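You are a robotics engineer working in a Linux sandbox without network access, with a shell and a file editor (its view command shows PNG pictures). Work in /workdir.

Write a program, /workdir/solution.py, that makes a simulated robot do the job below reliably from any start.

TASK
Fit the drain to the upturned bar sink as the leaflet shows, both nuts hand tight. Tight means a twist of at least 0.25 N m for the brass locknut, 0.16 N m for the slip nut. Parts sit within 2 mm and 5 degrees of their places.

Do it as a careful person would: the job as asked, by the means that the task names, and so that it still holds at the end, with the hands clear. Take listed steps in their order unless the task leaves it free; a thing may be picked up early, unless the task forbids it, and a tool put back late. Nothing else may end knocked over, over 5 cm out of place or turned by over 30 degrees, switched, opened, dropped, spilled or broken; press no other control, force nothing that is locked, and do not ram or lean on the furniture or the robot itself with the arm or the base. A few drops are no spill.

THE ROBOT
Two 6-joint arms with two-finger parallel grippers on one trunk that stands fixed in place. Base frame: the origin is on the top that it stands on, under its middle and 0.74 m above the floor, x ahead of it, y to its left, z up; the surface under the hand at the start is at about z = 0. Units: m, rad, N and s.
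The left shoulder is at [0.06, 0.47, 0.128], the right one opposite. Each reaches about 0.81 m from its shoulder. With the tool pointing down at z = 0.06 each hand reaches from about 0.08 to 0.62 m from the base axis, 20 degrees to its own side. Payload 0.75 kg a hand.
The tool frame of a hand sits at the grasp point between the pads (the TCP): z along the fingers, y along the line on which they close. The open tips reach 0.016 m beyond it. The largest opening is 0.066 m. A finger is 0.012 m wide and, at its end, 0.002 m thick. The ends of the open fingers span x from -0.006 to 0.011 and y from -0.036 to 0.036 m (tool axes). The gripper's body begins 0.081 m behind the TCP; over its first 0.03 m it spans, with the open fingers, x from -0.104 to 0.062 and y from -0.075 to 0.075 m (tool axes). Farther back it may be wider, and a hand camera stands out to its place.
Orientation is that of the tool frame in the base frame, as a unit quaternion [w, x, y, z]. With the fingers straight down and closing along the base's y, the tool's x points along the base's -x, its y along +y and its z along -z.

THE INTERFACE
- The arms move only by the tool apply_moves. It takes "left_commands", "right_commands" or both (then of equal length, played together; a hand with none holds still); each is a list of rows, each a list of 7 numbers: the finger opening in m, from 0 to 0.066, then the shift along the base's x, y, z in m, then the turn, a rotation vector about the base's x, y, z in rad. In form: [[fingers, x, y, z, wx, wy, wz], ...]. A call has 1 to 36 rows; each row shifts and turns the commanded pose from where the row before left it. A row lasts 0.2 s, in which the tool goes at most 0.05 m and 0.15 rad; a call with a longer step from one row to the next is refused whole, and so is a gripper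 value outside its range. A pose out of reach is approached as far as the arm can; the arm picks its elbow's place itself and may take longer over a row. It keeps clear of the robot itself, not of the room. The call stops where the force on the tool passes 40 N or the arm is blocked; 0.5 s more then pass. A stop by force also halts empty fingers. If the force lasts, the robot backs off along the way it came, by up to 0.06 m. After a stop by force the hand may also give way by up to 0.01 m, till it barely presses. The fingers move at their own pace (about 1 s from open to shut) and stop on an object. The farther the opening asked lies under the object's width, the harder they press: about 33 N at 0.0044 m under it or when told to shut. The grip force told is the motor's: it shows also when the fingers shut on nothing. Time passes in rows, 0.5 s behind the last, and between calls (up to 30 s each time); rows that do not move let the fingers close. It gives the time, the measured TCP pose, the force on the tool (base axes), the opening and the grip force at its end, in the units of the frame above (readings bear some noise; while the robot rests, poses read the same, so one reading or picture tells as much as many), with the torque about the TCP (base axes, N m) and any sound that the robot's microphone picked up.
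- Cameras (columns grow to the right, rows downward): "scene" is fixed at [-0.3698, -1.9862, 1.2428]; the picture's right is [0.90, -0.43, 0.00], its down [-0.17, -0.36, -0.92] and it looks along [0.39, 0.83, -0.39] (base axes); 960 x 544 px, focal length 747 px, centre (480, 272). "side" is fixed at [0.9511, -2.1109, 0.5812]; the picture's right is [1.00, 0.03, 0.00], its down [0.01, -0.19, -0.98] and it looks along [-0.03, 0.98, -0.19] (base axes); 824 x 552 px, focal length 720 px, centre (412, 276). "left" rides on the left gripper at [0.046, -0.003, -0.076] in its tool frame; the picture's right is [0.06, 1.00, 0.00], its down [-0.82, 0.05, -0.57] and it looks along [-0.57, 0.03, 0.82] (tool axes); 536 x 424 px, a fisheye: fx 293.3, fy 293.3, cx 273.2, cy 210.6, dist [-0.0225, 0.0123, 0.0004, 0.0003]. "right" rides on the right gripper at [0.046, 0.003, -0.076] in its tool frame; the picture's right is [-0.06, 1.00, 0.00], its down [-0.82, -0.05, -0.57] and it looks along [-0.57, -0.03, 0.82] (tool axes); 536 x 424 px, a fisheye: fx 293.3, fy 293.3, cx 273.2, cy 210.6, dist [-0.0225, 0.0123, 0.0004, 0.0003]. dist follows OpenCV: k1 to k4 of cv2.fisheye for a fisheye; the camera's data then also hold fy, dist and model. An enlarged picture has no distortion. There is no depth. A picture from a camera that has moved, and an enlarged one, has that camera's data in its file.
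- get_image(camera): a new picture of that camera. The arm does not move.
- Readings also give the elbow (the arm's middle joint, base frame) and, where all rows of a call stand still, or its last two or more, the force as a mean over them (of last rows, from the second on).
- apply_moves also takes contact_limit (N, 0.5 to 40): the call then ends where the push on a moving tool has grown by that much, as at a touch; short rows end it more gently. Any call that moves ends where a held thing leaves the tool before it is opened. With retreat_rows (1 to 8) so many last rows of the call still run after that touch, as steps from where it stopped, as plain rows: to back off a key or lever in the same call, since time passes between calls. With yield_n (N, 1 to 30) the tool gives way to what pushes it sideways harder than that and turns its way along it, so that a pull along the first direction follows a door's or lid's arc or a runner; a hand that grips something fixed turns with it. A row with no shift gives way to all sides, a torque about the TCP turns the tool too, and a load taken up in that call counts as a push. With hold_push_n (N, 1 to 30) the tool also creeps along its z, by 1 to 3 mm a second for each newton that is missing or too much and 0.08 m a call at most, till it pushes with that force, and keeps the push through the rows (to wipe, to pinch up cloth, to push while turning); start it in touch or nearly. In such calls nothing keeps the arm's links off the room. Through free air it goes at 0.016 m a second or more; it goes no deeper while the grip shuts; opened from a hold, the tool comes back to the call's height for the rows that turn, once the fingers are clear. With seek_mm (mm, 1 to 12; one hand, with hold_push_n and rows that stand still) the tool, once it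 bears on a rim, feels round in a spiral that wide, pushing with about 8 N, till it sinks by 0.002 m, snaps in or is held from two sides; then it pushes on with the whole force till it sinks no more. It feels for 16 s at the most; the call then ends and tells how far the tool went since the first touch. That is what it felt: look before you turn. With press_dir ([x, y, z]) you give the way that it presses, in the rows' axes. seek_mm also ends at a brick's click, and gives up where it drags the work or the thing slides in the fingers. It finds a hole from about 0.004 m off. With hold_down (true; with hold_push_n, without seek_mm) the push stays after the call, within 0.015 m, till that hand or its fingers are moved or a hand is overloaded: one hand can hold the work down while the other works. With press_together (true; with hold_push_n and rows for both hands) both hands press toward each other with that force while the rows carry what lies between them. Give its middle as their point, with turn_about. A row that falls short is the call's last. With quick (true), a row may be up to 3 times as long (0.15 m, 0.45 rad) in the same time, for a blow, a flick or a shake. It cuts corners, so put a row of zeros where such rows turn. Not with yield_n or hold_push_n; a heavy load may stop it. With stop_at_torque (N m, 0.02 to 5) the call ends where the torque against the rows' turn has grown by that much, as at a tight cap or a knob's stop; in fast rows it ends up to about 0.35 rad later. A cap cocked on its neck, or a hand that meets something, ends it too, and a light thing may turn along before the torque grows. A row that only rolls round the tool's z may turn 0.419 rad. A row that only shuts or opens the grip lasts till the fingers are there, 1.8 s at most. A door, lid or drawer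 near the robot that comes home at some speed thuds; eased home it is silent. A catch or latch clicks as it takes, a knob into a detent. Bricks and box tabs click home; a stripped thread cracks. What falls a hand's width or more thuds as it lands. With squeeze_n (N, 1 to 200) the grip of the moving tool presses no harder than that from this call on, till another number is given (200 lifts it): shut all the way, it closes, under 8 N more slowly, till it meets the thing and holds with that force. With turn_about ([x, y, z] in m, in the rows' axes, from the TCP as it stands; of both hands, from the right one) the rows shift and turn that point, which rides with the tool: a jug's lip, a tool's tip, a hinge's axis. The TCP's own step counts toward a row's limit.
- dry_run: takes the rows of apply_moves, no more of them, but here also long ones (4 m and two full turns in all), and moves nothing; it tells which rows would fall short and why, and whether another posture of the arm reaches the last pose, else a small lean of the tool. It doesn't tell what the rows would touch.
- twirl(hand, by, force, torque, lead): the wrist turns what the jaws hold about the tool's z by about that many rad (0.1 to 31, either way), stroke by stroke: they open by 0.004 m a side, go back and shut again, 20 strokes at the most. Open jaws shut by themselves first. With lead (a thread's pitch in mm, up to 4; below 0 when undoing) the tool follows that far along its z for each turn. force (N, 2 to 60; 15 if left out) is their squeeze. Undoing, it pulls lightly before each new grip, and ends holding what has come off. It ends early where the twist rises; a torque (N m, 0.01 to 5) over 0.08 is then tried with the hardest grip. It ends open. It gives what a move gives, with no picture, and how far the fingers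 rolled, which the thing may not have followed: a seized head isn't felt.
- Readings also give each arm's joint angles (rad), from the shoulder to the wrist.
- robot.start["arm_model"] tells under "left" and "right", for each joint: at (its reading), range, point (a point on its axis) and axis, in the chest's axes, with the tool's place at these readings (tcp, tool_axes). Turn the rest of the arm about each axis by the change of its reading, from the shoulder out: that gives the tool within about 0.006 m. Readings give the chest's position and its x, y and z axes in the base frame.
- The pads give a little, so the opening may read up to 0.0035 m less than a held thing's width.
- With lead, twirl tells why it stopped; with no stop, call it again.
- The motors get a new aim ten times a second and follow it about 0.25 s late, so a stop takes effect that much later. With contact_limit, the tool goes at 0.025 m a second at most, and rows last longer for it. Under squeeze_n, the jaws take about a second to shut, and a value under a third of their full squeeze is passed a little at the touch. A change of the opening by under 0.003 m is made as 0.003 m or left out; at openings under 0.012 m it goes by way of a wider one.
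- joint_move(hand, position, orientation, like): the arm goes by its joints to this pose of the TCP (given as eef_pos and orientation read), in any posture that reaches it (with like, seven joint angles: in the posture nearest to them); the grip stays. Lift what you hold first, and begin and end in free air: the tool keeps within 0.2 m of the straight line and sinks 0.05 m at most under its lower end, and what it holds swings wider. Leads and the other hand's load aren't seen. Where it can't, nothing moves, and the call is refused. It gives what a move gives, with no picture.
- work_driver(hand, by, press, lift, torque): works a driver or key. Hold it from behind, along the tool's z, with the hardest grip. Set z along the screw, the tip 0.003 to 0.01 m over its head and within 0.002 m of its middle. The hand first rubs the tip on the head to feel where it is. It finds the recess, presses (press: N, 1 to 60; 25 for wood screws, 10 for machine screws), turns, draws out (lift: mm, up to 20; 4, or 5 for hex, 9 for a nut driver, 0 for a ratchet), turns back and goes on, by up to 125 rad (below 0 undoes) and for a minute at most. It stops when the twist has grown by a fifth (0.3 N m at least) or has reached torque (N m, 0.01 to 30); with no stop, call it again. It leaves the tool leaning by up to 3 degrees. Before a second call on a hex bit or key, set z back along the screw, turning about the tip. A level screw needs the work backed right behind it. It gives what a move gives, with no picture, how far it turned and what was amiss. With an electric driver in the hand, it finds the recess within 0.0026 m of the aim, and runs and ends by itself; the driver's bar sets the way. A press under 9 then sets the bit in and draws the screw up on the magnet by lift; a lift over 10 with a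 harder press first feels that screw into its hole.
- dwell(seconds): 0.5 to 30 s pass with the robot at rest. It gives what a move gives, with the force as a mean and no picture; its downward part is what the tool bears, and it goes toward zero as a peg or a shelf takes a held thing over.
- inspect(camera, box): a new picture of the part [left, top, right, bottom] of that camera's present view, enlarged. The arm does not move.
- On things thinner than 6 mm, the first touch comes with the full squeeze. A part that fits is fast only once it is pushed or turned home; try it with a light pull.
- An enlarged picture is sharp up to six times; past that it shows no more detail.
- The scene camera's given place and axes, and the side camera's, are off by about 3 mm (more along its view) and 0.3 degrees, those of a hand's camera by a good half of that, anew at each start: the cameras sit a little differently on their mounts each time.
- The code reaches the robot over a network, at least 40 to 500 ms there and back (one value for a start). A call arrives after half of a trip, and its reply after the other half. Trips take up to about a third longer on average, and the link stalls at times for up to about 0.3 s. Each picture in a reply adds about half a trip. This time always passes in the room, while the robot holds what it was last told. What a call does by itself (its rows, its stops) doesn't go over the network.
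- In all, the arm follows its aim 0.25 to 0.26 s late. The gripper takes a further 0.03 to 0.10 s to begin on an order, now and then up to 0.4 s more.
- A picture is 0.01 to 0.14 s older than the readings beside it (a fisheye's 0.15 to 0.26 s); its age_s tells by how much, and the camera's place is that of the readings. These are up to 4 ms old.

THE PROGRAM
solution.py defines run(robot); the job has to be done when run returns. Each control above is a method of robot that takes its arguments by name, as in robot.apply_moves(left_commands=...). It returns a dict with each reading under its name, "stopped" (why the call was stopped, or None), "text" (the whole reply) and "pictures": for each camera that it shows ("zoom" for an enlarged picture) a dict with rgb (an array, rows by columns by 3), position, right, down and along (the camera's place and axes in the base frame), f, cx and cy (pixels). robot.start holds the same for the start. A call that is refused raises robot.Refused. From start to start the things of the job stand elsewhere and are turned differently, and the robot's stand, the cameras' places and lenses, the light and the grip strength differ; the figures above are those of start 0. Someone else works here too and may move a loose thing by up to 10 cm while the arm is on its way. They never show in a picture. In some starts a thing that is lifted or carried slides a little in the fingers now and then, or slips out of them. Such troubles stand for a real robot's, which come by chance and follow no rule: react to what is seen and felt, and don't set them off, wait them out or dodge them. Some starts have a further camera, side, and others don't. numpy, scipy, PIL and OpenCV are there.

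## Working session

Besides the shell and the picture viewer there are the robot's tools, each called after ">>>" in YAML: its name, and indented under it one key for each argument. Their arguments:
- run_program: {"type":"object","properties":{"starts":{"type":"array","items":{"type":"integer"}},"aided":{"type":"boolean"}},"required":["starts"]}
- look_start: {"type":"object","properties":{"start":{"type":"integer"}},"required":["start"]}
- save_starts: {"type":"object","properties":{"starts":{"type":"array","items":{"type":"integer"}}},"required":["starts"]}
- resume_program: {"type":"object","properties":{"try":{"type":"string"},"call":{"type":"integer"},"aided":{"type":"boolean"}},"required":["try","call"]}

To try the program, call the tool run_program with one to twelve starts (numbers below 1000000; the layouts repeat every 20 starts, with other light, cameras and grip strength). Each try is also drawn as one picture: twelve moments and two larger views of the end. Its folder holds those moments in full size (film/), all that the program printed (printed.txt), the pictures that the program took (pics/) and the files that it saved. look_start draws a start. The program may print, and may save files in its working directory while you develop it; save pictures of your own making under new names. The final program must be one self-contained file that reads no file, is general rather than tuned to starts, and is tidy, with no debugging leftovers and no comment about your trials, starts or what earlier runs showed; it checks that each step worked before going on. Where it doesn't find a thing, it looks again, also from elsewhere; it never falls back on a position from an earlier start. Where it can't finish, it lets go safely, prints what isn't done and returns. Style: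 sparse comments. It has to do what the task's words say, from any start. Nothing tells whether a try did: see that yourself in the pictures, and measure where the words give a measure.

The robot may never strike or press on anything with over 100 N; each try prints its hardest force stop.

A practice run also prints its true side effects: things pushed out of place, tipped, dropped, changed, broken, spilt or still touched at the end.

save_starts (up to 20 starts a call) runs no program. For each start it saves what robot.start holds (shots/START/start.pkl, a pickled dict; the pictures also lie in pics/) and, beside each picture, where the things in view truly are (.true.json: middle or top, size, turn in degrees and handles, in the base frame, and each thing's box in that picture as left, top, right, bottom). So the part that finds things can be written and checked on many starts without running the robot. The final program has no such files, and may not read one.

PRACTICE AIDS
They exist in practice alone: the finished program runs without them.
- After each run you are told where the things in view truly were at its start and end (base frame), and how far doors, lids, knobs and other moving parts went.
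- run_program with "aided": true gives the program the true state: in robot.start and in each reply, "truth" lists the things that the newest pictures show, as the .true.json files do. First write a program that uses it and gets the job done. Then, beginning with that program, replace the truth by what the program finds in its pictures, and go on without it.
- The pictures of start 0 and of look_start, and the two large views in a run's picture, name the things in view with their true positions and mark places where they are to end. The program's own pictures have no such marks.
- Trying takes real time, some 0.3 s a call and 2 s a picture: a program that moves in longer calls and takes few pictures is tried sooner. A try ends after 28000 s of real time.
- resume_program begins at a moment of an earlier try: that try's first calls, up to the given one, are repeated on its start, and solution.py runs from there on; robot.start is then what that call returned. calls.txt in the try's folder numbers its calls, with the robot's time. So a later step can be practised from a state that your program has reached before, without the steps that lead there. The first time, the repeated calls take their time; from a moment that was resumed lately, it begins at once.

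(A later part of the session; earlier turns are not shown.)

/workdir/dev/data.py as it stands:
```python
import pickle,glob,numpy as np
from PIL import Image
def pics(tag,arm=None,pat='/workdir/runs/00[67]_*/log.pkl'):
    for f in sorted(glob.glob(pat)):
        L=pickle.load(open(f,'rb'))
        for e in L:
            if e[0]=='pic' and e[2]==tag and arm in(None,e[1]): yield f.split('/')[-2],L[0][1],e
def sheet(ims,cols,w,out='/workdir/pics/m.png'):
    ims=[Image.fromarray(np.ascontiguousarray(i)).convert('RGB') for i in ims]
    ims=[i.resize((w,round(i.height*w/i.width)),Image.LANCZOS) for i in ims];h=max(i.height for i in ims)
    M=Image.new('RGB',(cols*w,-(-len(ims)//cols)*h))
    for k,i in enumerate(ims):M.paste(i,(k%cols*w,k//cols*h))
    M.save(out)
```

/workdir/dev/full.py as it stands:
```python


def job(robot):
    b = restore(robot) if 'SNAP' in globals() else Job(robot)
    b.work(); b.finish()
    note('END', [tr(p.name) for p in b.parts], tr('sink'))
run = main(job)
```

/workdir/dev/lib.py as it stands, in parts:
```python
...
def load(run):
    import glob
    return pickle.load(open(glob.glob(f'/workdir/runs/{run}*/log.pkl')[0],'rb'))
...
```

```bash
cd /workdir/runs; sed 's/ H \[.*F / F /' 051_start7/trace.txt | awk -F'[[ ]' '$2>=165 && $2<=258' | cut -c1-200; cd ../dev; python3 - <<'E'
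from lib import *
L=load('051_start7');n=0
for e in L:
    if e[0]=='call':
        n+=1
        if 212<=n<=226 and e[1]=='apply_moves':
            r=e[3];print(n,len(e[2]['left_commands']),r['time_s'],r['left_eef_pos'],r['left_joint angles'],r['left_force'],r['left_wrist_torque'],r['left_gripper_width'],r['stopped'])
E
```

```text
[165 L395 184s]   on drain locknut 0.80 0.93 [  0.4  -0.4 -17.6] [0.9 0.3] [77.  74.3 80.2] ([0.302, 0.14, 0.127], [0.121, 0.134], 0)
[165 L395 184s] SNAP lock_on 165
[169 L403 188s] sink 0.72 [307.4 136.  150.2] [ 0.2  0.3 -0.2]
[171 L407 190s]   rel [-1.  -0.1 12.4] [-0.1 -0.2]  0.72 F [-1.7  0.9  1.4]
[173 L411 192s]   rel [  0.4   1.2 -10.7] [-0.2  0.1]  0.75 F [ 0.2 -0.8  3.3]
[175 L416 195s]   nut [ -0.2   1.2 -17.4] 0.73 0.67 S [304.  139.2 149.8] tool [  1.6   3.3 -14.9] (0.134, -65.0, [0.302, 0.14])
[176 L419 195s]   rel [  1.4   3.5 -14.8] [0.4 3. ]  0.65 F [-4.3  6.4 -1.7]
[178 L423 196s]   rel [ -0.1  -0.6 -14.9] [0.  2.2]  0.68 F [-0.8  0.5  1.9]
[180 L427 198s]   rel [  0.5  -1.7 -19.1] [0.3 1.8]  0.68 F [ 0.2 -1.8  2.7]
[182 L431 200s]   rel [ -0.9   0.3 -26.1] [0.1 2. ]  0.69 F [ 1.6 -2.5  2.2]
[184 L433 202s]    felt -0.03 58.30
[188 L440 210s]   nut [ -0.2   1.  -17.7] 0.79 0.69 S [303.8 139.3 149.7] tool [  0.3   2.2 -32. ] (0.132, 6.0, [0.302, 0.14])
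[189 L443 210s]   rel [  0.5   2.2 -31.6] [-0.1  2.7]  0.66 F [-2.6  4.4 -2.6]
[191 L447 212s]   rel [ -0.8   0.9 -31.2] [-0.5  2.4]  0.69 F [-1.9  2.7 -2.6]
[193 L451 213s]   rel [  0.2  -0.8 -30.8] [-0.2  2. ]  0.68 F [-0.9  1.8 -0.8]
[195 L453 216s]    felt -0.02 57.90
[199 L460 224s]   nut [ -0.3   1.2 -19.1] 0.69 0.69 S [303.9 139.4 149.7] tool [ -0.9  -0.7 -33.2] (0.131, 70.0, [0.302, 0.14])
[200 L463 224s]   rel [ -0.9  -0.6 -33. ] [-0.6  1.9]  0.68 F [-3.1  3.2 -3.1]
[202 L465 227s]    felt 0.00 58.50
[206 L472 234s]   nut [ -0.2   1.1 -20.6] 0.60 0.67 S [304.1 139.1 149.6] tool [ -0.6  -1.3 -34.9] (0.129, 127.0, [0.302, 0.14])
[207 L475 234s]   rel [ -0.6  -1.3 -34.9] [-0.3  1.6]  0.67 F [-0.2  0.4 -2.7]
[209 L479 236s]   rel [  0.2   0.4 -33.5] [-0.1  2.2]  0.69 F [-0.5  1.5 -2.7]
[211 L481 238s]    felt 0.04 58.10
[215 L488 247s]   nut [ -0.2   0.8 -21.4] 0.54 0.69 S [303.6 140.  150.3] tool [  1.1   1.  -35.2] (0.127, -174.0, [0.302, 0.14])
[216 L491 247s]   rel [  0.7   1.6 -34.4] [-0.1  2.5]  0.70 F [-0.2  1.7 -3.3]
[218 L495 248s]   rel [ -1.1  -0.5 -33.7] [-0.6  2.1]  0.66 F [-2.   2.6 -2.7]
[220 L497 251s]    felt 0.04 57.60
[221 L498 254s] STOP stopped in row 14 (left hand): the torque grew by the amount asked; the commanded pose is now the measured one
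[224 L504 259s]   nut [ -0.2   0.2 -21. ] 0.07 0.10 S [305.6 141.2 150.6] tool [-10.3 -10.7 -27.8] (0.126, -76.0, [0.364, 0.134])
[224 L504 259s] FAILED the locknut is not to be seen on the drain
[227 L512 261s] sink 0.77 [366.2 132.4 150.1] [-0.1  0.  -2.5]
[228 L518 261s]   on drain locknut 0.74 0.80 [  0.   -0.  -24.7] [4.6 4. ] [69.3 73.7 42.6] ([0.364, 0.134, 0.119], [0.113, 0.126], 0)
[228 L518 261s] SNAP lock_on 228
[232 L526 270s] sink 0.73 [369.2 130.1 150.3] [ 0.3  0.2 -2.3]
[234 L530 272s]   rel [ 0.1  0.7 12.6] [-0.2  0. ]  0.73 F [-5.4  5.4 -2.6]
[236 L534 275s]   rel [ -1.1  -1.3 -17.3] [-0.4  0.2]  0.70 F [ 1.6 -0.2  3.2]
[238 L539 277s]   nut [ -0.2   0.2 -24.8] 0.66 0.70 S [366.5 133.1 149.4] tool [ -2.5  -2.1 -20.2] (0.126, -76.0, [0.364, 0.134])
[239 L542 277s]   rel [ -2.2  -1.9 -20.1] [-4.1  1. ]  0.71 F [-4.7  3.3 -0.2]
[241 L546 279s]   rel [ -0.3  -0.5 -20.3] [-3.7  1.3]  0.70 F [-0.6 -0.2  2.1]
[243 L550 281s]   rel [  1.8   0.  -24.4] [-3.   1.3]  0.72 F [ 2.  -2.   3.6]
[245 L554 283s]   rel [ -0.2   0.3 -32.8] [-3.3  1.2]  0.70 F [ 2.8 -2.5  2. ]
[247 L556 285s]    felt 0.02 57.20
[248 L557 286s] STOP stopped in row 3 (left hand): the torque grew by the amount asked; the commanded pose is now the measured one
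[249 L558 288s]    felt -0.05 57.20
[251 L560 290s]    felt 0.23 57.20
[253 L562 292s]    felt 0.62 57.20
[255 L567 293s]   nut [ -0.1   0.3 -25. ] 0.60 0.69 S [366.4 133.2 149.3] tool [  0.7   0.6 -33.1] (0.126, -76.0, [0.364, 0.134])
[256 L568 295s] SNAP lock_tight 256
[256 L568 295s] plan tailpiece 0.72 left 40.11 -48.74
212 14 242.2 [0.3059, 0.1418, 0.1341] [0.949, 0.239, 0.0, 1.576, -0.045, 1.377, -2.41] [-2.4, 3.2, -4.7] [-0.5, -0.11, 0.03] 0.0563 None
213 1 243.2 [0.3059, 0.1435, 0.1345] [0.949, 0.239, 0.0, 1.574, -0.049, 1.386, -2.412] [-1.7, 3.3, -3.8] [-0.18, -0.09, 0.03] 0.066 None
214 14 246.6 [0.3062, 0.1436, 0.1302] [0.953, 0.236, 0.0, 1.592, -0.059, 1.363, 2.777] [-0.2, 1.7, -3.3] [-0.15, -0.08, 0.01] 0.066 None
217 2 248.1 [0.3042, 0.1419, 0.1318] [0.955, 0.236, 0.0, 1.587, -0.051, 1.368, 2.789] [-2.0, 2.6, -2.7] [0.09, 0.0, -0.02] 0.066 None
219 1 249.5 [0.3056, 0.1425, 0.1321] [0.953, 0.236, 0.0, 1.587, -0.054, 1.367, 2.789] [2.3, -1.8, -0.1] [0.19, 0.21, -0.04] 0.0576 None
220 3 250.7 [0.3056, 0.1425, 0.132] [0.953, 0.236, 0.0, 1.587, -0.054, 1.367, 2.791] [2.1, -1.9, -0.4] [0.18, 0.27, 0.04] 0.0576 None
221 14 254.1 [0.3141, 0.1484, 0.1352] [0.927, 0.236, 0.0, 1.576, -0.051, 1.379, -1.824] [5.3, 4.6, 3.2] [-0.08, -0.04, -0.32] 0.051 stopped in row 14 (left hand): the torque grew by the amount asked; the commanded pose is now the measured one
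222 1 256.0 [0.3147, 0.1488, 0.1348] [0.925, 0.236, 0.0, 1.576, -0.052, 1.377, -1.803] [3.0, -2.1, 1.5] [0.22, 0.13, -0.05] 0.0658 None
223 12 259.0 [0.2974, 0.1346, 0.1384] [0.963, 0.255, 0.0, 1.538, -0.017, 1.424, 2.784] [-4.7, -5.8, 5.6] [0.26, -0.32, -0.38] 0.0647 None
225 8 261.4 [0.31, 0.1401, 0.1995] [0.939, 0.255, 0.0, 1.333, -0.033, 1.649, 2.826] [-0.7, 1.2, -4.1] [-0.19, -0.05, -0.03] 0.0658 None
```

```bash
cd /workdir/runs; sed 's/ H \[.*F / F /' 051_start1/trace.txt | awk -F'[[ ]' '$2>=470 && $2<=560' | cut -c1-200; cd ../dev; python3 - <<'E'
from lib import *
L=load('051_start1');n=0
for e in L:
    if e[0]=='call':
        n+=1
        if 482<=n<=514 and e[1]=='apply_moves':
            r=e[3];print(n,len(e[2]['left_commands']),r['left_eef_pos'],r['left_joint angles'],r['left_force'],r['left_wrist_torque'],r['left_gripper_width'],r['stopped'])
E
```

```text
[471 L1039 700s] sink 0.45 [206.   91.  150.8] [ 0.2 -0.2 -0.3]
[472 L1044 700s]   on drain slip nut 0.77 0.68 [ 0.6 -1.2 15.8] [-0.1  0.4] [76.7 75.4] ([0.202, 0.09, 0.158], [0.148, 0.167], 0)
[472 L1044 700s] SNAP slip_on 472
[476 L1052 705s] sink 0.70 [206.2  88.9 150.9] [ 0.8 -0.1  0.5]
[478 L1057 710s]   nut [ 0.2 -0.1 16. ] 0.62 0.61 S [206.6  89.  150.4] tool [-7.1 23.6 48.9] (0.167, -35.0, [0.202, 0.09])
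[480 L1062 713s]   nut [ 0.3 -0.2 15.8] 0.64 0.61 S [205.8  89.  151. ] tool [-2.4  8.9 28.4] (0.167, -35.0, [0.202, 0.09])
[482 L1067 715s]   nut [ 0.1 -0.1 15.7] 0.66 0.61 S [205.8  89.1 151.7] tool [ 0.2 -0.3 14.7] (0.167, -35.0, [0.202, 0.09])
[484 L1072 720s]   nut [-1.   0.1 16.8] 0.69 0.67 S [206.2  89.8 150.7] tool [-5.  -0.6  9.8] (0.167, -35.0, [0.202, 0.09])
[486 L1077 723s]   nut [ 0.1  0.3 16.6] 0.67 0.68 S [205.6  89.6 150.4] tool [-1.6  1.4 15.2] (0.167, -35.0, [0.202, 0.09])
[488 L1082 726s]   nut [ 0.4 -0.2 16.4] 0.58 0.59 S [205.7  88.9 150.5] tool [ 4.7  2.3 18.5] (0.167, -35.0, [0.202, 0.09])
[490 L1087 730s]   nut [-0.1  0.1 16.4] 0.66 0.63 S [205.6  87.7 150.6] tool [ 4.2 -1.  19.9] (0.167, -35.0, [0.202, 0.09])
[492 L1092 734s]   nut [-0.2 -0.1 16.2] 0.81 0.75 S [204.5  86.5 150.6] tool [ 0.9 -1.7 18.5] (0.167, -35.0, [0.202, 0.09])
[495 L1098 742s]   nut [-0.7  0.3 16.9] 0.56 0.70 S [206.   89.7 150.6] tool [-3.5 -0.  11.1] (0.167, -35.0, [0.202, 0.09])
[497 L1100 748s]    swung 0.03
[498 L1101 750s]    swung 0.08
[499 L1102 753s]    swung 0.04
[500 L1103 755s]    swung -0.02
[504 L1110 765s]   nut [ 0.7  0.  15.9] 0.67 0.64 S [208.7  86.  150.8] tool [-6.8  4.  12. ] (0.166, 167.0, [0.207, 0.086])
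[506 L1112 771s]    swung 0.00
[507 L1113 773s]    swung 0.03
[508 L1114 776s]    swung 0.02
[509 L1115 779s]    swung 0.00
[513 L1122 788s]   nut [ 0.1  0.3 14.8] 0.72 0.68 S [208.1  83.7 150.8] tool [-5.7  6.  11.2] (0.165, 18.0, [0.205, 0.084])
[513 L1122 788s] FAILED the sink has shifted
[518 L1131 797s] sink 0.46 [208.3  85.5 151.7] [ 0.6 -0.1 -0.7]
[519 L1136 797s]   on drain slip nut 0.79 0.70 [ 0.8 -1.4 12.7] [-0.3  1.1] [79.4 79.4] ([0.205, 0.084, 0.156], [0.146, 0.165], 0)
[519 L1136 797s] SNAP slip_on 519
[523 L1144 802s] sink 0.62 [209.4  82.  150.6] [ 0.9  0.1 -0.1]
[525 L1149 806s]   nut [ 0.   0.2 13.1] 0.65 0.58 S [209.2  82.2 151.6] tool [-8.4 23.6 45.1] (0.165, 18.0, [0.205, 0.084])
[527 L1154 810s]   nut [ 0.1 -0.3 12.8] 0.63 0.59 S [209.   83.1 152.3] tool [-1.9  7.6 24. ] (0.165, 18.0, [0.205, 0.084])
[529 L1159 812s]   nut [ 0.1 -0.2 12.7] 0.67 0.63 S [209.   83.1 152.6] tool [ 0.6  0.7 12.5] (0.165, 18.0, [0.205, 0.084])
[531 L1164 817s]   nut [-1.   0.3 15.1] 0.65 0.65 S [209.   83.6 150.6] tool [-6.  -1.5  8. ] (0.165, 18.0, [0.205, 0.084])
[533 L1169 820s]   nut [ 0.2  0.3 14.9] 0.60 0.65 S [209.   83.5 150.7] tool [-0.6  2.  13. ] (0.165, 18.0, [0.205, 0.084])
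[535 L1174 823s]   nut [ 0.2 -0.2 14.6] 0.61 0.62 S [209.3  82.9 150.4] tool [ 3.   2.4 16.6] (0.165, 18.0, [0.205, 0.084])
[537 L1179 827s]   nut [-0.   0.  14.6] 0.70 0.64 S [208.7  81.7 150.8] tool [ 4.6 -1.3 17.7] (0.165, 18.0, [0.205, 0.084])
[539 L1184 830s]   nut [-0.2 -0.1 14.4] 0.80 0.75 S [207.9  80.6 150.5] tool [ 1.6 -1.1 17.8] (0.165, 18.0, [0.205, 0.084])
[542 L1190 839s]   nut [-0.7  0.1 15. ] 0.65 0.70 S [209.   83.9 150.9] tool [-4.2 -0.9 10. ] (0.165, 18.0, [0.205, 0.084])
[544 L1192 845s]    swung 0.01
[545 L1193 847s]    swung -0.03
[546 L1194 850s]    swung 0.02
[547 L1195 853s]    swung 0.01
[551 L1202 862s]   nut [ 0.1  0.3 14. ] 0.71 0.67 S [213.7  80.2 150.8] tool [-9.7  3.2 10.5] (0.164, -133.0, [0.211, 0.081])
[551 L1202 862s] FAILED the sink has shifted
[556 L1211 871s] sink 0.47 [214.3  82.2 151.8] [ 0.5 -0.2 -1.1]
[557 L1216 871s]   on drain slip nut 0.77 0.63 [ 0.8 -1.  12.1] [-0.4  1.1] [77.1 75.9] ([0.211, 0.081, 0.155], [0.145, 0.164], 0)
[557 L1216 871s] SNAP slip_on 557
483 15 [0.2028, 0.0911, 0.1672] [1.492, 0.211, 0.0, 1.625, -0.604, 1.461, 1.784] [-1.1, 9.2, -3.1] [-0.2, -0.05, -0.17] 0.0659 None
485 8 [0.2051, 0.0936, 0.1707] [1.454, -0.051, 0.0, 1.957, -0.651, 0.972, 1.267] [-0.4, -8.4, 1.2] [0.2, -0.11, 0.15] 0.0659 None
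487 8 [0.2089, 0.0961, 0.1699] [1.215, -0.175, 0.0, 2.082, -0.079, 0.635, 0.089] [1.9, -7.8, 1.5] [0.27, 0.03, 0.04] 0.0659 None
489 9 [0.2065, 0.0937, 0.1702] [0.977, -0.07, 0.0, 1.972, 0.597, 0.92, -1.204] [-5.9, 5.8, -2.6] [-0.13, -0.19, 0.11] 0.0659 None
491 10 [0.2048, 0.0936, 0.1695] [0.922, 0.192, 0.0, 1.641, 0.604, 1.445, -1.803] [-6.0, 7.4, -3.0] [-0.14, -0.12, 0.19] 0.0659 None
493 15 [0.2049, 0.0975, 0.1638] [1.222, -0.157, 0.0, 2.066, -0.072, 0.679, 0.061] [1.9, -7.5, 1.7] [0.23, 0.08, 0.06] 0.0659 None
494 15 [0.2041, 0.0916, 0.1682] [1.487, 0.202, 0.0, 1.63, -0.6, 1.452, 1.791] [-1.0, 9.7, -3.0] [-0.2, -0.08, -0.19] 0.0659 None
496 1 [0.2043, 0.0909, 0.1687] [1.487, 0.206, 0.0, 1.625, -0.6, 1.456, 1.791] [-0.9, 8.4, -0.5] [-0.22, -0.03, -0.21] 0.049 None
497 8 [0.2045, 0.0935, 0.1666] [1.45, -0.042, 0.0, 1.957, -0.639, 0.969, 1.253] [1.3, -12.3, -0.6] [0.32, -0.08, 0.18] 0.0486 None
498 8 [0.2035, 0.096, 0.1627] [1.232, -0.164, 0.0, 2.091, -0.094, 0.637, 0.101] [0.4, -11.2, -3.6] [0.36, 0.0, 0.12] 0.0486 None
499 9 [0.2047, 0.0954, 0.1684] [0.984, -0.066, 0.0, 1.965, 0.569, 0.934, -1.192] [-11.7, 10.2, -13.6] [-0.07, -0.15, 0.15] 0.049 None
500 9 [0.2095, 0.0923, 0.1698] [0.913, 0.19, 0.0, 1.642, 0.604, 1.429, -1.803] [-10.7, 12.9, -13.2] [-0.08, -0.02, 0.17] 0.049 None
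501 1 [0.2097, 0.0926, 0.1696] [0.915, 0.19, 0.0, 1.641, 0.6, 1.429, -1.803] [0.9, -0.8, -0.1] [-0.09, 0.02, 0.04] 0.0659 None
502 15 [0.2052, 0.0898, 0.1754] [1.222, -0.161, 0.0, 2.044, -0.054, 0.672, 0.056] [3.1, -8.3, 1.8] [0.13, 0.12, -0.01] 0.0659 None
503 15 [0.204, 0.0919, 0.1692] [1.489, 0.201, 0.0, 1.63, -0.604, 1.454, 1.792] [-0.6, 9.2, -3.3] [-0.19, -0.02, -0.18] 0.0659 None
505 1 [0.2043, 0.089, 0.1694] [1.489, 0.208, 0.0, 1.618, -0.604, 1.454, 1.792] [0.9, -0.4, 0.1] [-0.21, 0.02, -0.23] 0.0499 None
506 8 [0.2052, 0.094, 0.1667] [1.45, -0.044, 0.0, 1.962, -0.648, 0.967, 1.267] [5.0, -17.5, -0.7] [0.11, -0.01, 0.15] 0.049 None
507 8 [0.2062, 0.0981, 0.1624] [1.223, -0.166, 0.0, 2.091, -0.091, 0.641, 0.098] [4.8, -10.8, -4.6] [0.19, 0.07, 0.07] 0.049 None
508 9 [0.2069, 0.0969, 0.1678] [0.981, -0.075, 0.0, 1.977, 0.571, 0.918, -1.199] [-7.5, 11.6, -11.5] [0.0, -0.25, 0.13] 0.049 None
509 9 [0.2097, 0.0913, 0.1691] [0.915, 0.195, 0.0, 1.637, 0.606, 1.431, -1.806] [-5.7, 12.4, -11.5] [-0.2, -0.12, 0.19] 0.049 None
510 1 [0.2099, 0.0915, 0.1688] [0.915, 0.195, 0.0, 1.635, 0.602, 1.431, -1.806] [0.5, 0.3, 0.4] [-0.06, 0.02, -0.01] 0.0659 None
511 15 [0.1991, 0.0895, 0.1713] [1.236, -0.157, 0.0, 2.049, -0.051, 0.675, 0.061] [2.4, -6.6, 1.8] [0.19, 0.15, 0.01] 0.0659 None
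512 15 [0.2038, 0.0916, 0.1686] [1.487, 0.202, 0.0, 1.628, -0.597, 1.452, 1.784] [-1.1, 9.3, -3.1] [-0.18, -0.06, -0.16] 0.0659 None
514 8 [0.1817, 0.0848, 0.2305] [1.543, 0.19, 0.0, 1.436, -0.592, 1.655, 1.726] [0.6, 9.6, -4.2] [-0.26, 0.04, -0.09] 0.0659 None
```

```bash
cd /workdir/dev; ls; wc -l m_*.py d_log.py full.py; cat build.sh; cat m_arm.py
```

```text
a1.py
a2.py
a3.py
a4.py
a5.py
a6.py
bak
base0.py
build.sh
c1.py
c2.py
cal.py
cam0.py
d_log.py
data.py
e1.py
e10.py
e11.py
e12.py
e13.py
e14.py
e15.py
e16.py
e17.py
e18.py
e19.py
e2.py
e20.py
e21.py
e22.py
e23.py
e24.py
e25.py
e26.py
e27.py
e28.py
e29.py
e3.py
e30.py
e31.py
e4.py
e5.py
e6.py
e7.py
e8.py
e9.py
f1.py
full.py
jt.py
k1.py
k2.py
k3.py
k4.py
k5.py
lay.py
lib.py
m_arm.py
m_find.py
m_fit.py
m_hand.py
m_job.py
m_room.py
m_see.py
m_top.py
mv.py
old
plot.py
rt.py
s1.py
s2.py
s3.py
s4.py
sc.py
sf.py
sv.py
t1.py
t2.py
t3.py
x_job.py
  282 m_arm.py
   50 m_find.py
  232 m_fit.py
   30 m_hand.py
  270 m_job.py
   85 m_room.py
  254 m_see.py
  229 m_top.py
   73 d_log.py
    7 full.py
 1512 total
#!/bin/bash
# build.sh EXP [RUN SNAP] : modules + dev logging + experiment -> solution.py
cd /workdir/dev; cat $(for m in m_arm m_see m_find m_hand m_room m_job m_fit m_top; do [ -f $m.py ] && echo $m.py; done) d_log.py $1.py > ../solution.py
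if [ -n "$2" ]; then echo "SNAP = '$(cat ../runs/$2/snap_$3.txt)'" >> ../solution.py; cut -d' ' -f1 ../runs/$2/snap_$3.txt; fi
python3 -m py_compile ../solution.py
from contextlib import suppress
from dataclasses import dataclass
from itertools import product

import cv2
import numpy as np
from numpy.lib.stride_tricks import sliding_window_view
from scipy.ndimage import maximum_filter1d
from scipy.optimize import least_squares
from scipy.spatial.transform import Rotation

UP = np.array([0.0, 0.0, 1.0])
OPEN = 0.066
SHANK_TOP = 0.151
PITCH = 0.002


def frame(R, p):
    T = np.eye(4)
    T[:3, :3], T[:3, 3] = R, p
    return T


def turn(v):
    return cv2.Rodrigues(np.array(v, float))[0]


def turn_of(R):
    if R.trace() < 2.9:
        return Rotation.from_matrix(R).as_rotvec()
    v = np.array([R[2, 1] - R[1, 2], R[0, 2] - R[2, 0], R[1, 0] - R[0, 1]]) / 2
    return unit(v) * np.arcsin(np.linalg.norm(v))


def twist(A, B):
    """The shift and the turn from pose A to pose B."""
    return np.r_[B[:3, 3] - A[:3, 3], turn_of(B[:3, :3] @ A[:3, :3].T)]


def apply(T, P):
    return np.asarray(P) @ T[:3, :3].T + T[:3, 3]


def inverse(T):
    return frame(T[:3, :3].T, -T[:3, :3].T @ T[:3, 3])


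def level(T, height):
    return upright([*T[:2, 3], height], heading(T))


def shifted(T, d):
    return frame(T[:3, :3], T[:3, 3] + d)


def lifted(T, height):
    return shifted(T, T[:3, 2] * height)


def unit(v):
    return v / (np.linalg.norm(v, axis=-1, keepdims=True) + 1e-12)


def angle(a, b):
    return np.arctan2(np.linalg.norm(np.cross(a, b)), a @ b)


def swing(a, b):
    """The shortest turn that takes direction a to direction b."""
    return turn(unit(np.cross(a, b)) * angle(a, b))


def pointing(yaw, lean=0.0):
    """Tool down with its camera looking toward yaw, the fingers leaning that way."""
    return turn(UP * yaw) @ turn([0, -lean, 0]) @ np.diag([-1.0, 1.0, -1.0])


def upright(p, yaw=0.0):
    return frame(turn(UP * yaw), p)


def heading(T):
    return np.arctan2(T[1, 0], T[0, 0])


def tilt(T):
    return angle(T[:3, 2], UP)


class Failed(Exception):
    """A step did not work out; it may be tried again."""


class Stopped(Failed):
    """A move ended early."""


class Arm:
    """One arm, driven in joint space so that the friction lag and the zero error of each joint can be cancelled."""

    JOINTS = [0, 1, 3, 4, 5, 6]

    def __init__(self, robot, name):
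        self.robot, self.name = robot, name
        start = robot.start
        model = start["arm_model"][name]
        chest = frame(np.array(start["chest axes"]).T, start["chest position"])
        self.zero = np.array(model["at"])[self.JOINTS]
        self.limits = np.array(model["range"])[self.JOINTS]
        self.axes = unit(np.array(model["axis"])[self.JOINTS]) @ chest[:3, :3].T
        self.points = apply(chest, np.array(model["point"])[self.JOINTS])
        self.home = chest @ frame(turn(turn_of(np.array(model["tool_axes"]).T)), model["tcp"])
        self.shoulder = self.points[1]
        self.bias, self.friction, self.opening = np.zeros(6), np.full(6, 0.7), OPEN
        self.read(start)
        self.anchor()
        if angle(self.pose[:3, 2], -UP) < 0.025:
            self.aim = self.solve(frame(swing(self.pose[:3, 2], -UP) @ self.pose[:3, :3], self.pose[:3, 3]), self.q)

    def read(self, reply):
        w, x, y, z = reply[self.name + "_orientation"]
        self.angles = np.array(reply[self.name + "_joint angles"])[self.JOINTS]
        self.place(frame(Rotation.from_quat([x, y, z, w]).as_matrix(), reply[self.name + "_eef_pos"]))
        self.width = reply[self.name + "_gripper_width"]
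        self.force = np.array(reply[self.name + "_force"])
        self.torque = np.array(reply[self.name + "_wrist_torque"])
        self.reply = reply

    def place(self, pose):
        """Refines the coarsely read joint angles by a pose reading."""
        F, J = self.forward(self.angles)
        weight = np.array([16.0, 16, 16, 2, 2, 2])
        J = J * weight[:, None]
        self.q = self.angles + np.linalg.solve(J.T @ J + np.eye(6), J.T @ (weight * twist(F, pose))) + self.bias
        self.pose = self.forward(self.q)[0]

    def rebias(self, bias):
        self.q, self.bias = self.q - self.bias + bias, bias
        self.pose = self.forward(self.q)[0]

    def anchor(self):
        self.aim = self.q - self.bias
        self.slack = np.array([0.5, 0.4, 0.3, 0.5, 0.5, 0.5])

    def chain(self, q):
        """The tool's pose, and the axis and a point of each joint."""
        R, p, axes, points = np.eye(3), np.zeros(3), [], []
        for axis, point, by in zip(self.axes, self.points, q - self.zero):
            axes.append(R @ axis)
            points.append(R @ point + p)
            R = R @ turn(axis * by)
            p = points[-1] - R @ point
        return frame(R, p) @ self.home, np.array(axes), np.array(points)

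    def forward(self, q):
        T, axes, points = self.chain(q)
        return T, np.vstack([np.cross(axes, T[:3, 3] - points).T, axes.T])

    def solve(self, T, q):
        q = np.array(q, float)
        for _ in range(25):
            F, J = self.forward(q)
            e = twist(F, T)
            if np.abs(e).max() < 1e-5:
                return q
            step = np.linalg.solve(J.T @ J + 1e-6 * np.eye(6), J.T @ e)
            q += step * min(1.0, 0.5 / np.abs(step).max())
        return None

    def posture(self, T):
        """Joint angles for a pose, elbow up and wrist well bent; None where it is out of easy reach."""
        wrist = T[:3, 3] - 0.2 * T[:3, 2] - self.shoulder
        if not 0.21 < np.linalg.norm(wrist) < 0.584:
            return None
        q = np.array([np.arctan2(wrist[1], wrist[0]) * self.axes[0, 2], 0.2, 1.4, 0.0, 1.4, 0.0])
        F, J = self.forward(q)
        x = F[:3, :3].T @ swing(T[:3, 2], F[:3, 2]) @ T[:3, 0]
        q[5] = np.arctan2(x[1], x[0]) * np.sign(J[3:, 5] @ F[:3, 2])
        q = self.solve(T, q)
        if q is None:
            return None
        if q[4] < 0:
            q[3:] = q[3] + np.pi, -q[4], q[5] + np.pi
        q = (q + np.pi) % (2 * np.pi) - np.pi
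        inside = (q > self.limits[:, 0] + 0.1).all() and (q < self.limits[:, 1] - 0.1).all()
        return q if inside and q[4] > 0.42 and abs(q[3]) < 1.9 and abs(q[5]) < 2.7 else None

    def nearest(self, T):
        """A pose and its joint angles, drawn in toward the shoulder or out from it until it is in reach."""
        inward = unit((self.shoulder - T[:3, 3]) * [1, 1, 0])
        for by in (0, *np.arange(0.02, 0.3, 0.02), -0.04, -0.08, -0.12):
            q = self.posture(shifted(T, inward * by))
            if q is not None:
                return shifted(T, inward * by), q
        return T, None

    def bearing(self, p):
        return np.arctan2(p[1] - self.shoulder[1], p[0] - self.shoulder[0])

    def band(self, q):
        """How far each joint's aim has to go back before the joint follows; it grows with the load."""
        points = self.chain(q)[2]
        lever = np.hypot(*(points[4] - self.shoulder)[:2])
        return self.friction * [0.007, 0.010 + 0.087 * lever, 0.009 + 0.03 * lever, 0.005, 0.007, 0.005]

    def gauge(self):
        """Measures the friction by going to and fro."""
        middle, lag = self.q, np.zeros(6)
        for way in (1, -1, 1, -1):
            self.follow([middle + way * np.array([0.02, -0.025, 0.04, 0.04, 0.04, 0.04]) * t for t in (0.4, 0.8, 1)])
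            lag += way * (self.aim - self.q) * [1, -1, 1, 1, 1, 1] / 2
        self.friction = np.clip(0.85 * lag * self.friction / self.band(middle), 0.4, [1, 1.3, 1.1, 0.8, 0.7, 1])

    def follow(self, path, **options):
        """Runs through joint angles, one set a row."""
        path = list(path)
        while path:
            q, aim, slack, rows = self.q, self.aim, self.slack, []
            turned, lag, before = q, slack * self.band(q), self.forward(aim)[0]
            while path and len(rows) < 30:
                goal = path.pop(0)
                moved = np.abs(goal - turned) > 0.0012
                slack = np.where(moved, goal < turned, slack)
                turned = np.where(moved, goal, turned)
                new = slack * self.band(goal)
                aim, lag, q = aim + goal - q + lag - new, new, goal
                after = self.forward(aim)[0]
                step, before = twist(before, after), after
                parts = int(max(np.linalg.norm(step[:3]) / 0.049, np.linalg.norm(step[3:]) / 0.149)) + 1
                rows += [step / parts] * parts
            start = self.q
            self.rows(rows, **options)
            moved = self.q - start
            wound = np.clip(self.slack - (aim - self.aim - moved) / self.band(self.q), 0, 1)
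            self.slack, self.aim = np.where(np.abs(moved) > 0.003, slack, wound), aim

    def rows(self, rows, **options):
        rows = [[self.opening, *map(float, row)] for row in rows]
        try:
            self.read(self.robot.apply_moves(**{self.name + "_commands": rows}, **options))
        except self.robot.Refused as reason:
            raise Failed(f"a move was refused: {reason}") from None
        if self.reply["stopped"]:
            self.anchor()
            raise Stopped(f"the {self.name} arm was {self.reply['stopped']}")

    def line(self, *goals, step=0.02, **options):
        path, T, q = [], self.pose, self.q
        for goal in goals:
            way = twist(T, goal)
            count = int(max(np.linalg.norm(way[:3]) / step, np.linalg.norm(way[3:]) / 0.11)) + 1
            for t in np.arange(1, count + 1) / count:
                q = self.solve(frame(turn(way[3:] * t) @ T[:3, :3], T[:3, 3] + way[:3] * t), q)
                if q is None or q[2] < 0.3 or q[4] < 0.2:
                    raise Failed(f"the {self.name} arm cannot reach there")
                path.append(q)
            T = goal
        self.follow(path + [q], **options)

    def nudge(self, shift, point):
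        """A small shift of a point that rides with the tool, by elbow and wrist alone: they stick least."""
        J = self.forward(self.q)[1]
        J = J[:3] + np.cross(J[3:].T, self.pose[:3, :3] @ point).T
        step = np.zeros(6)
        step[2:5] = np.linalg.solve(J[:, 2:5], shift)
        if -0.004 < step[2] < 0:
            step[2:5] = 0, *np.linalg.solve(J[:2, 3:5], shift[:2])
        count, goal = int(np.linalg.norm(shift) / 0.002) + 1, self.q + step
        back = (np.abs(self.slack - (step < 0)) > 0.5) & (np.abs(step) > 0.002)
        self.follow([self.q + step * t / count for t in (*range(1, count + 1), count)])
        short = back * np.sign(step) * (goal - self.q)
        self.friction[3:5] = np.clip(self.friction + 45 * short, 0.1, 1)[3:5]

    def roll(self, by, pace=0.4, **options):
        """Turns the tool about its own z, clockwise as it looks."""
        count, before = int(abs(by) / pace) + 1, self.forward(self.aim)[0]
        self.rows([np.r_[0, 0, 0, before[:3, 2] * by / count]] * count, **options)
        self.aim = self.solve(before @ upright([0, 0, 0], by), self.aim - [0, 0, 0, 0, 0, by])

    def fingers(self, opening, squeeze=200):
        self.opening = opening
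        self.rows([np.zeros(6)], squeeze_n=squeeze)
```

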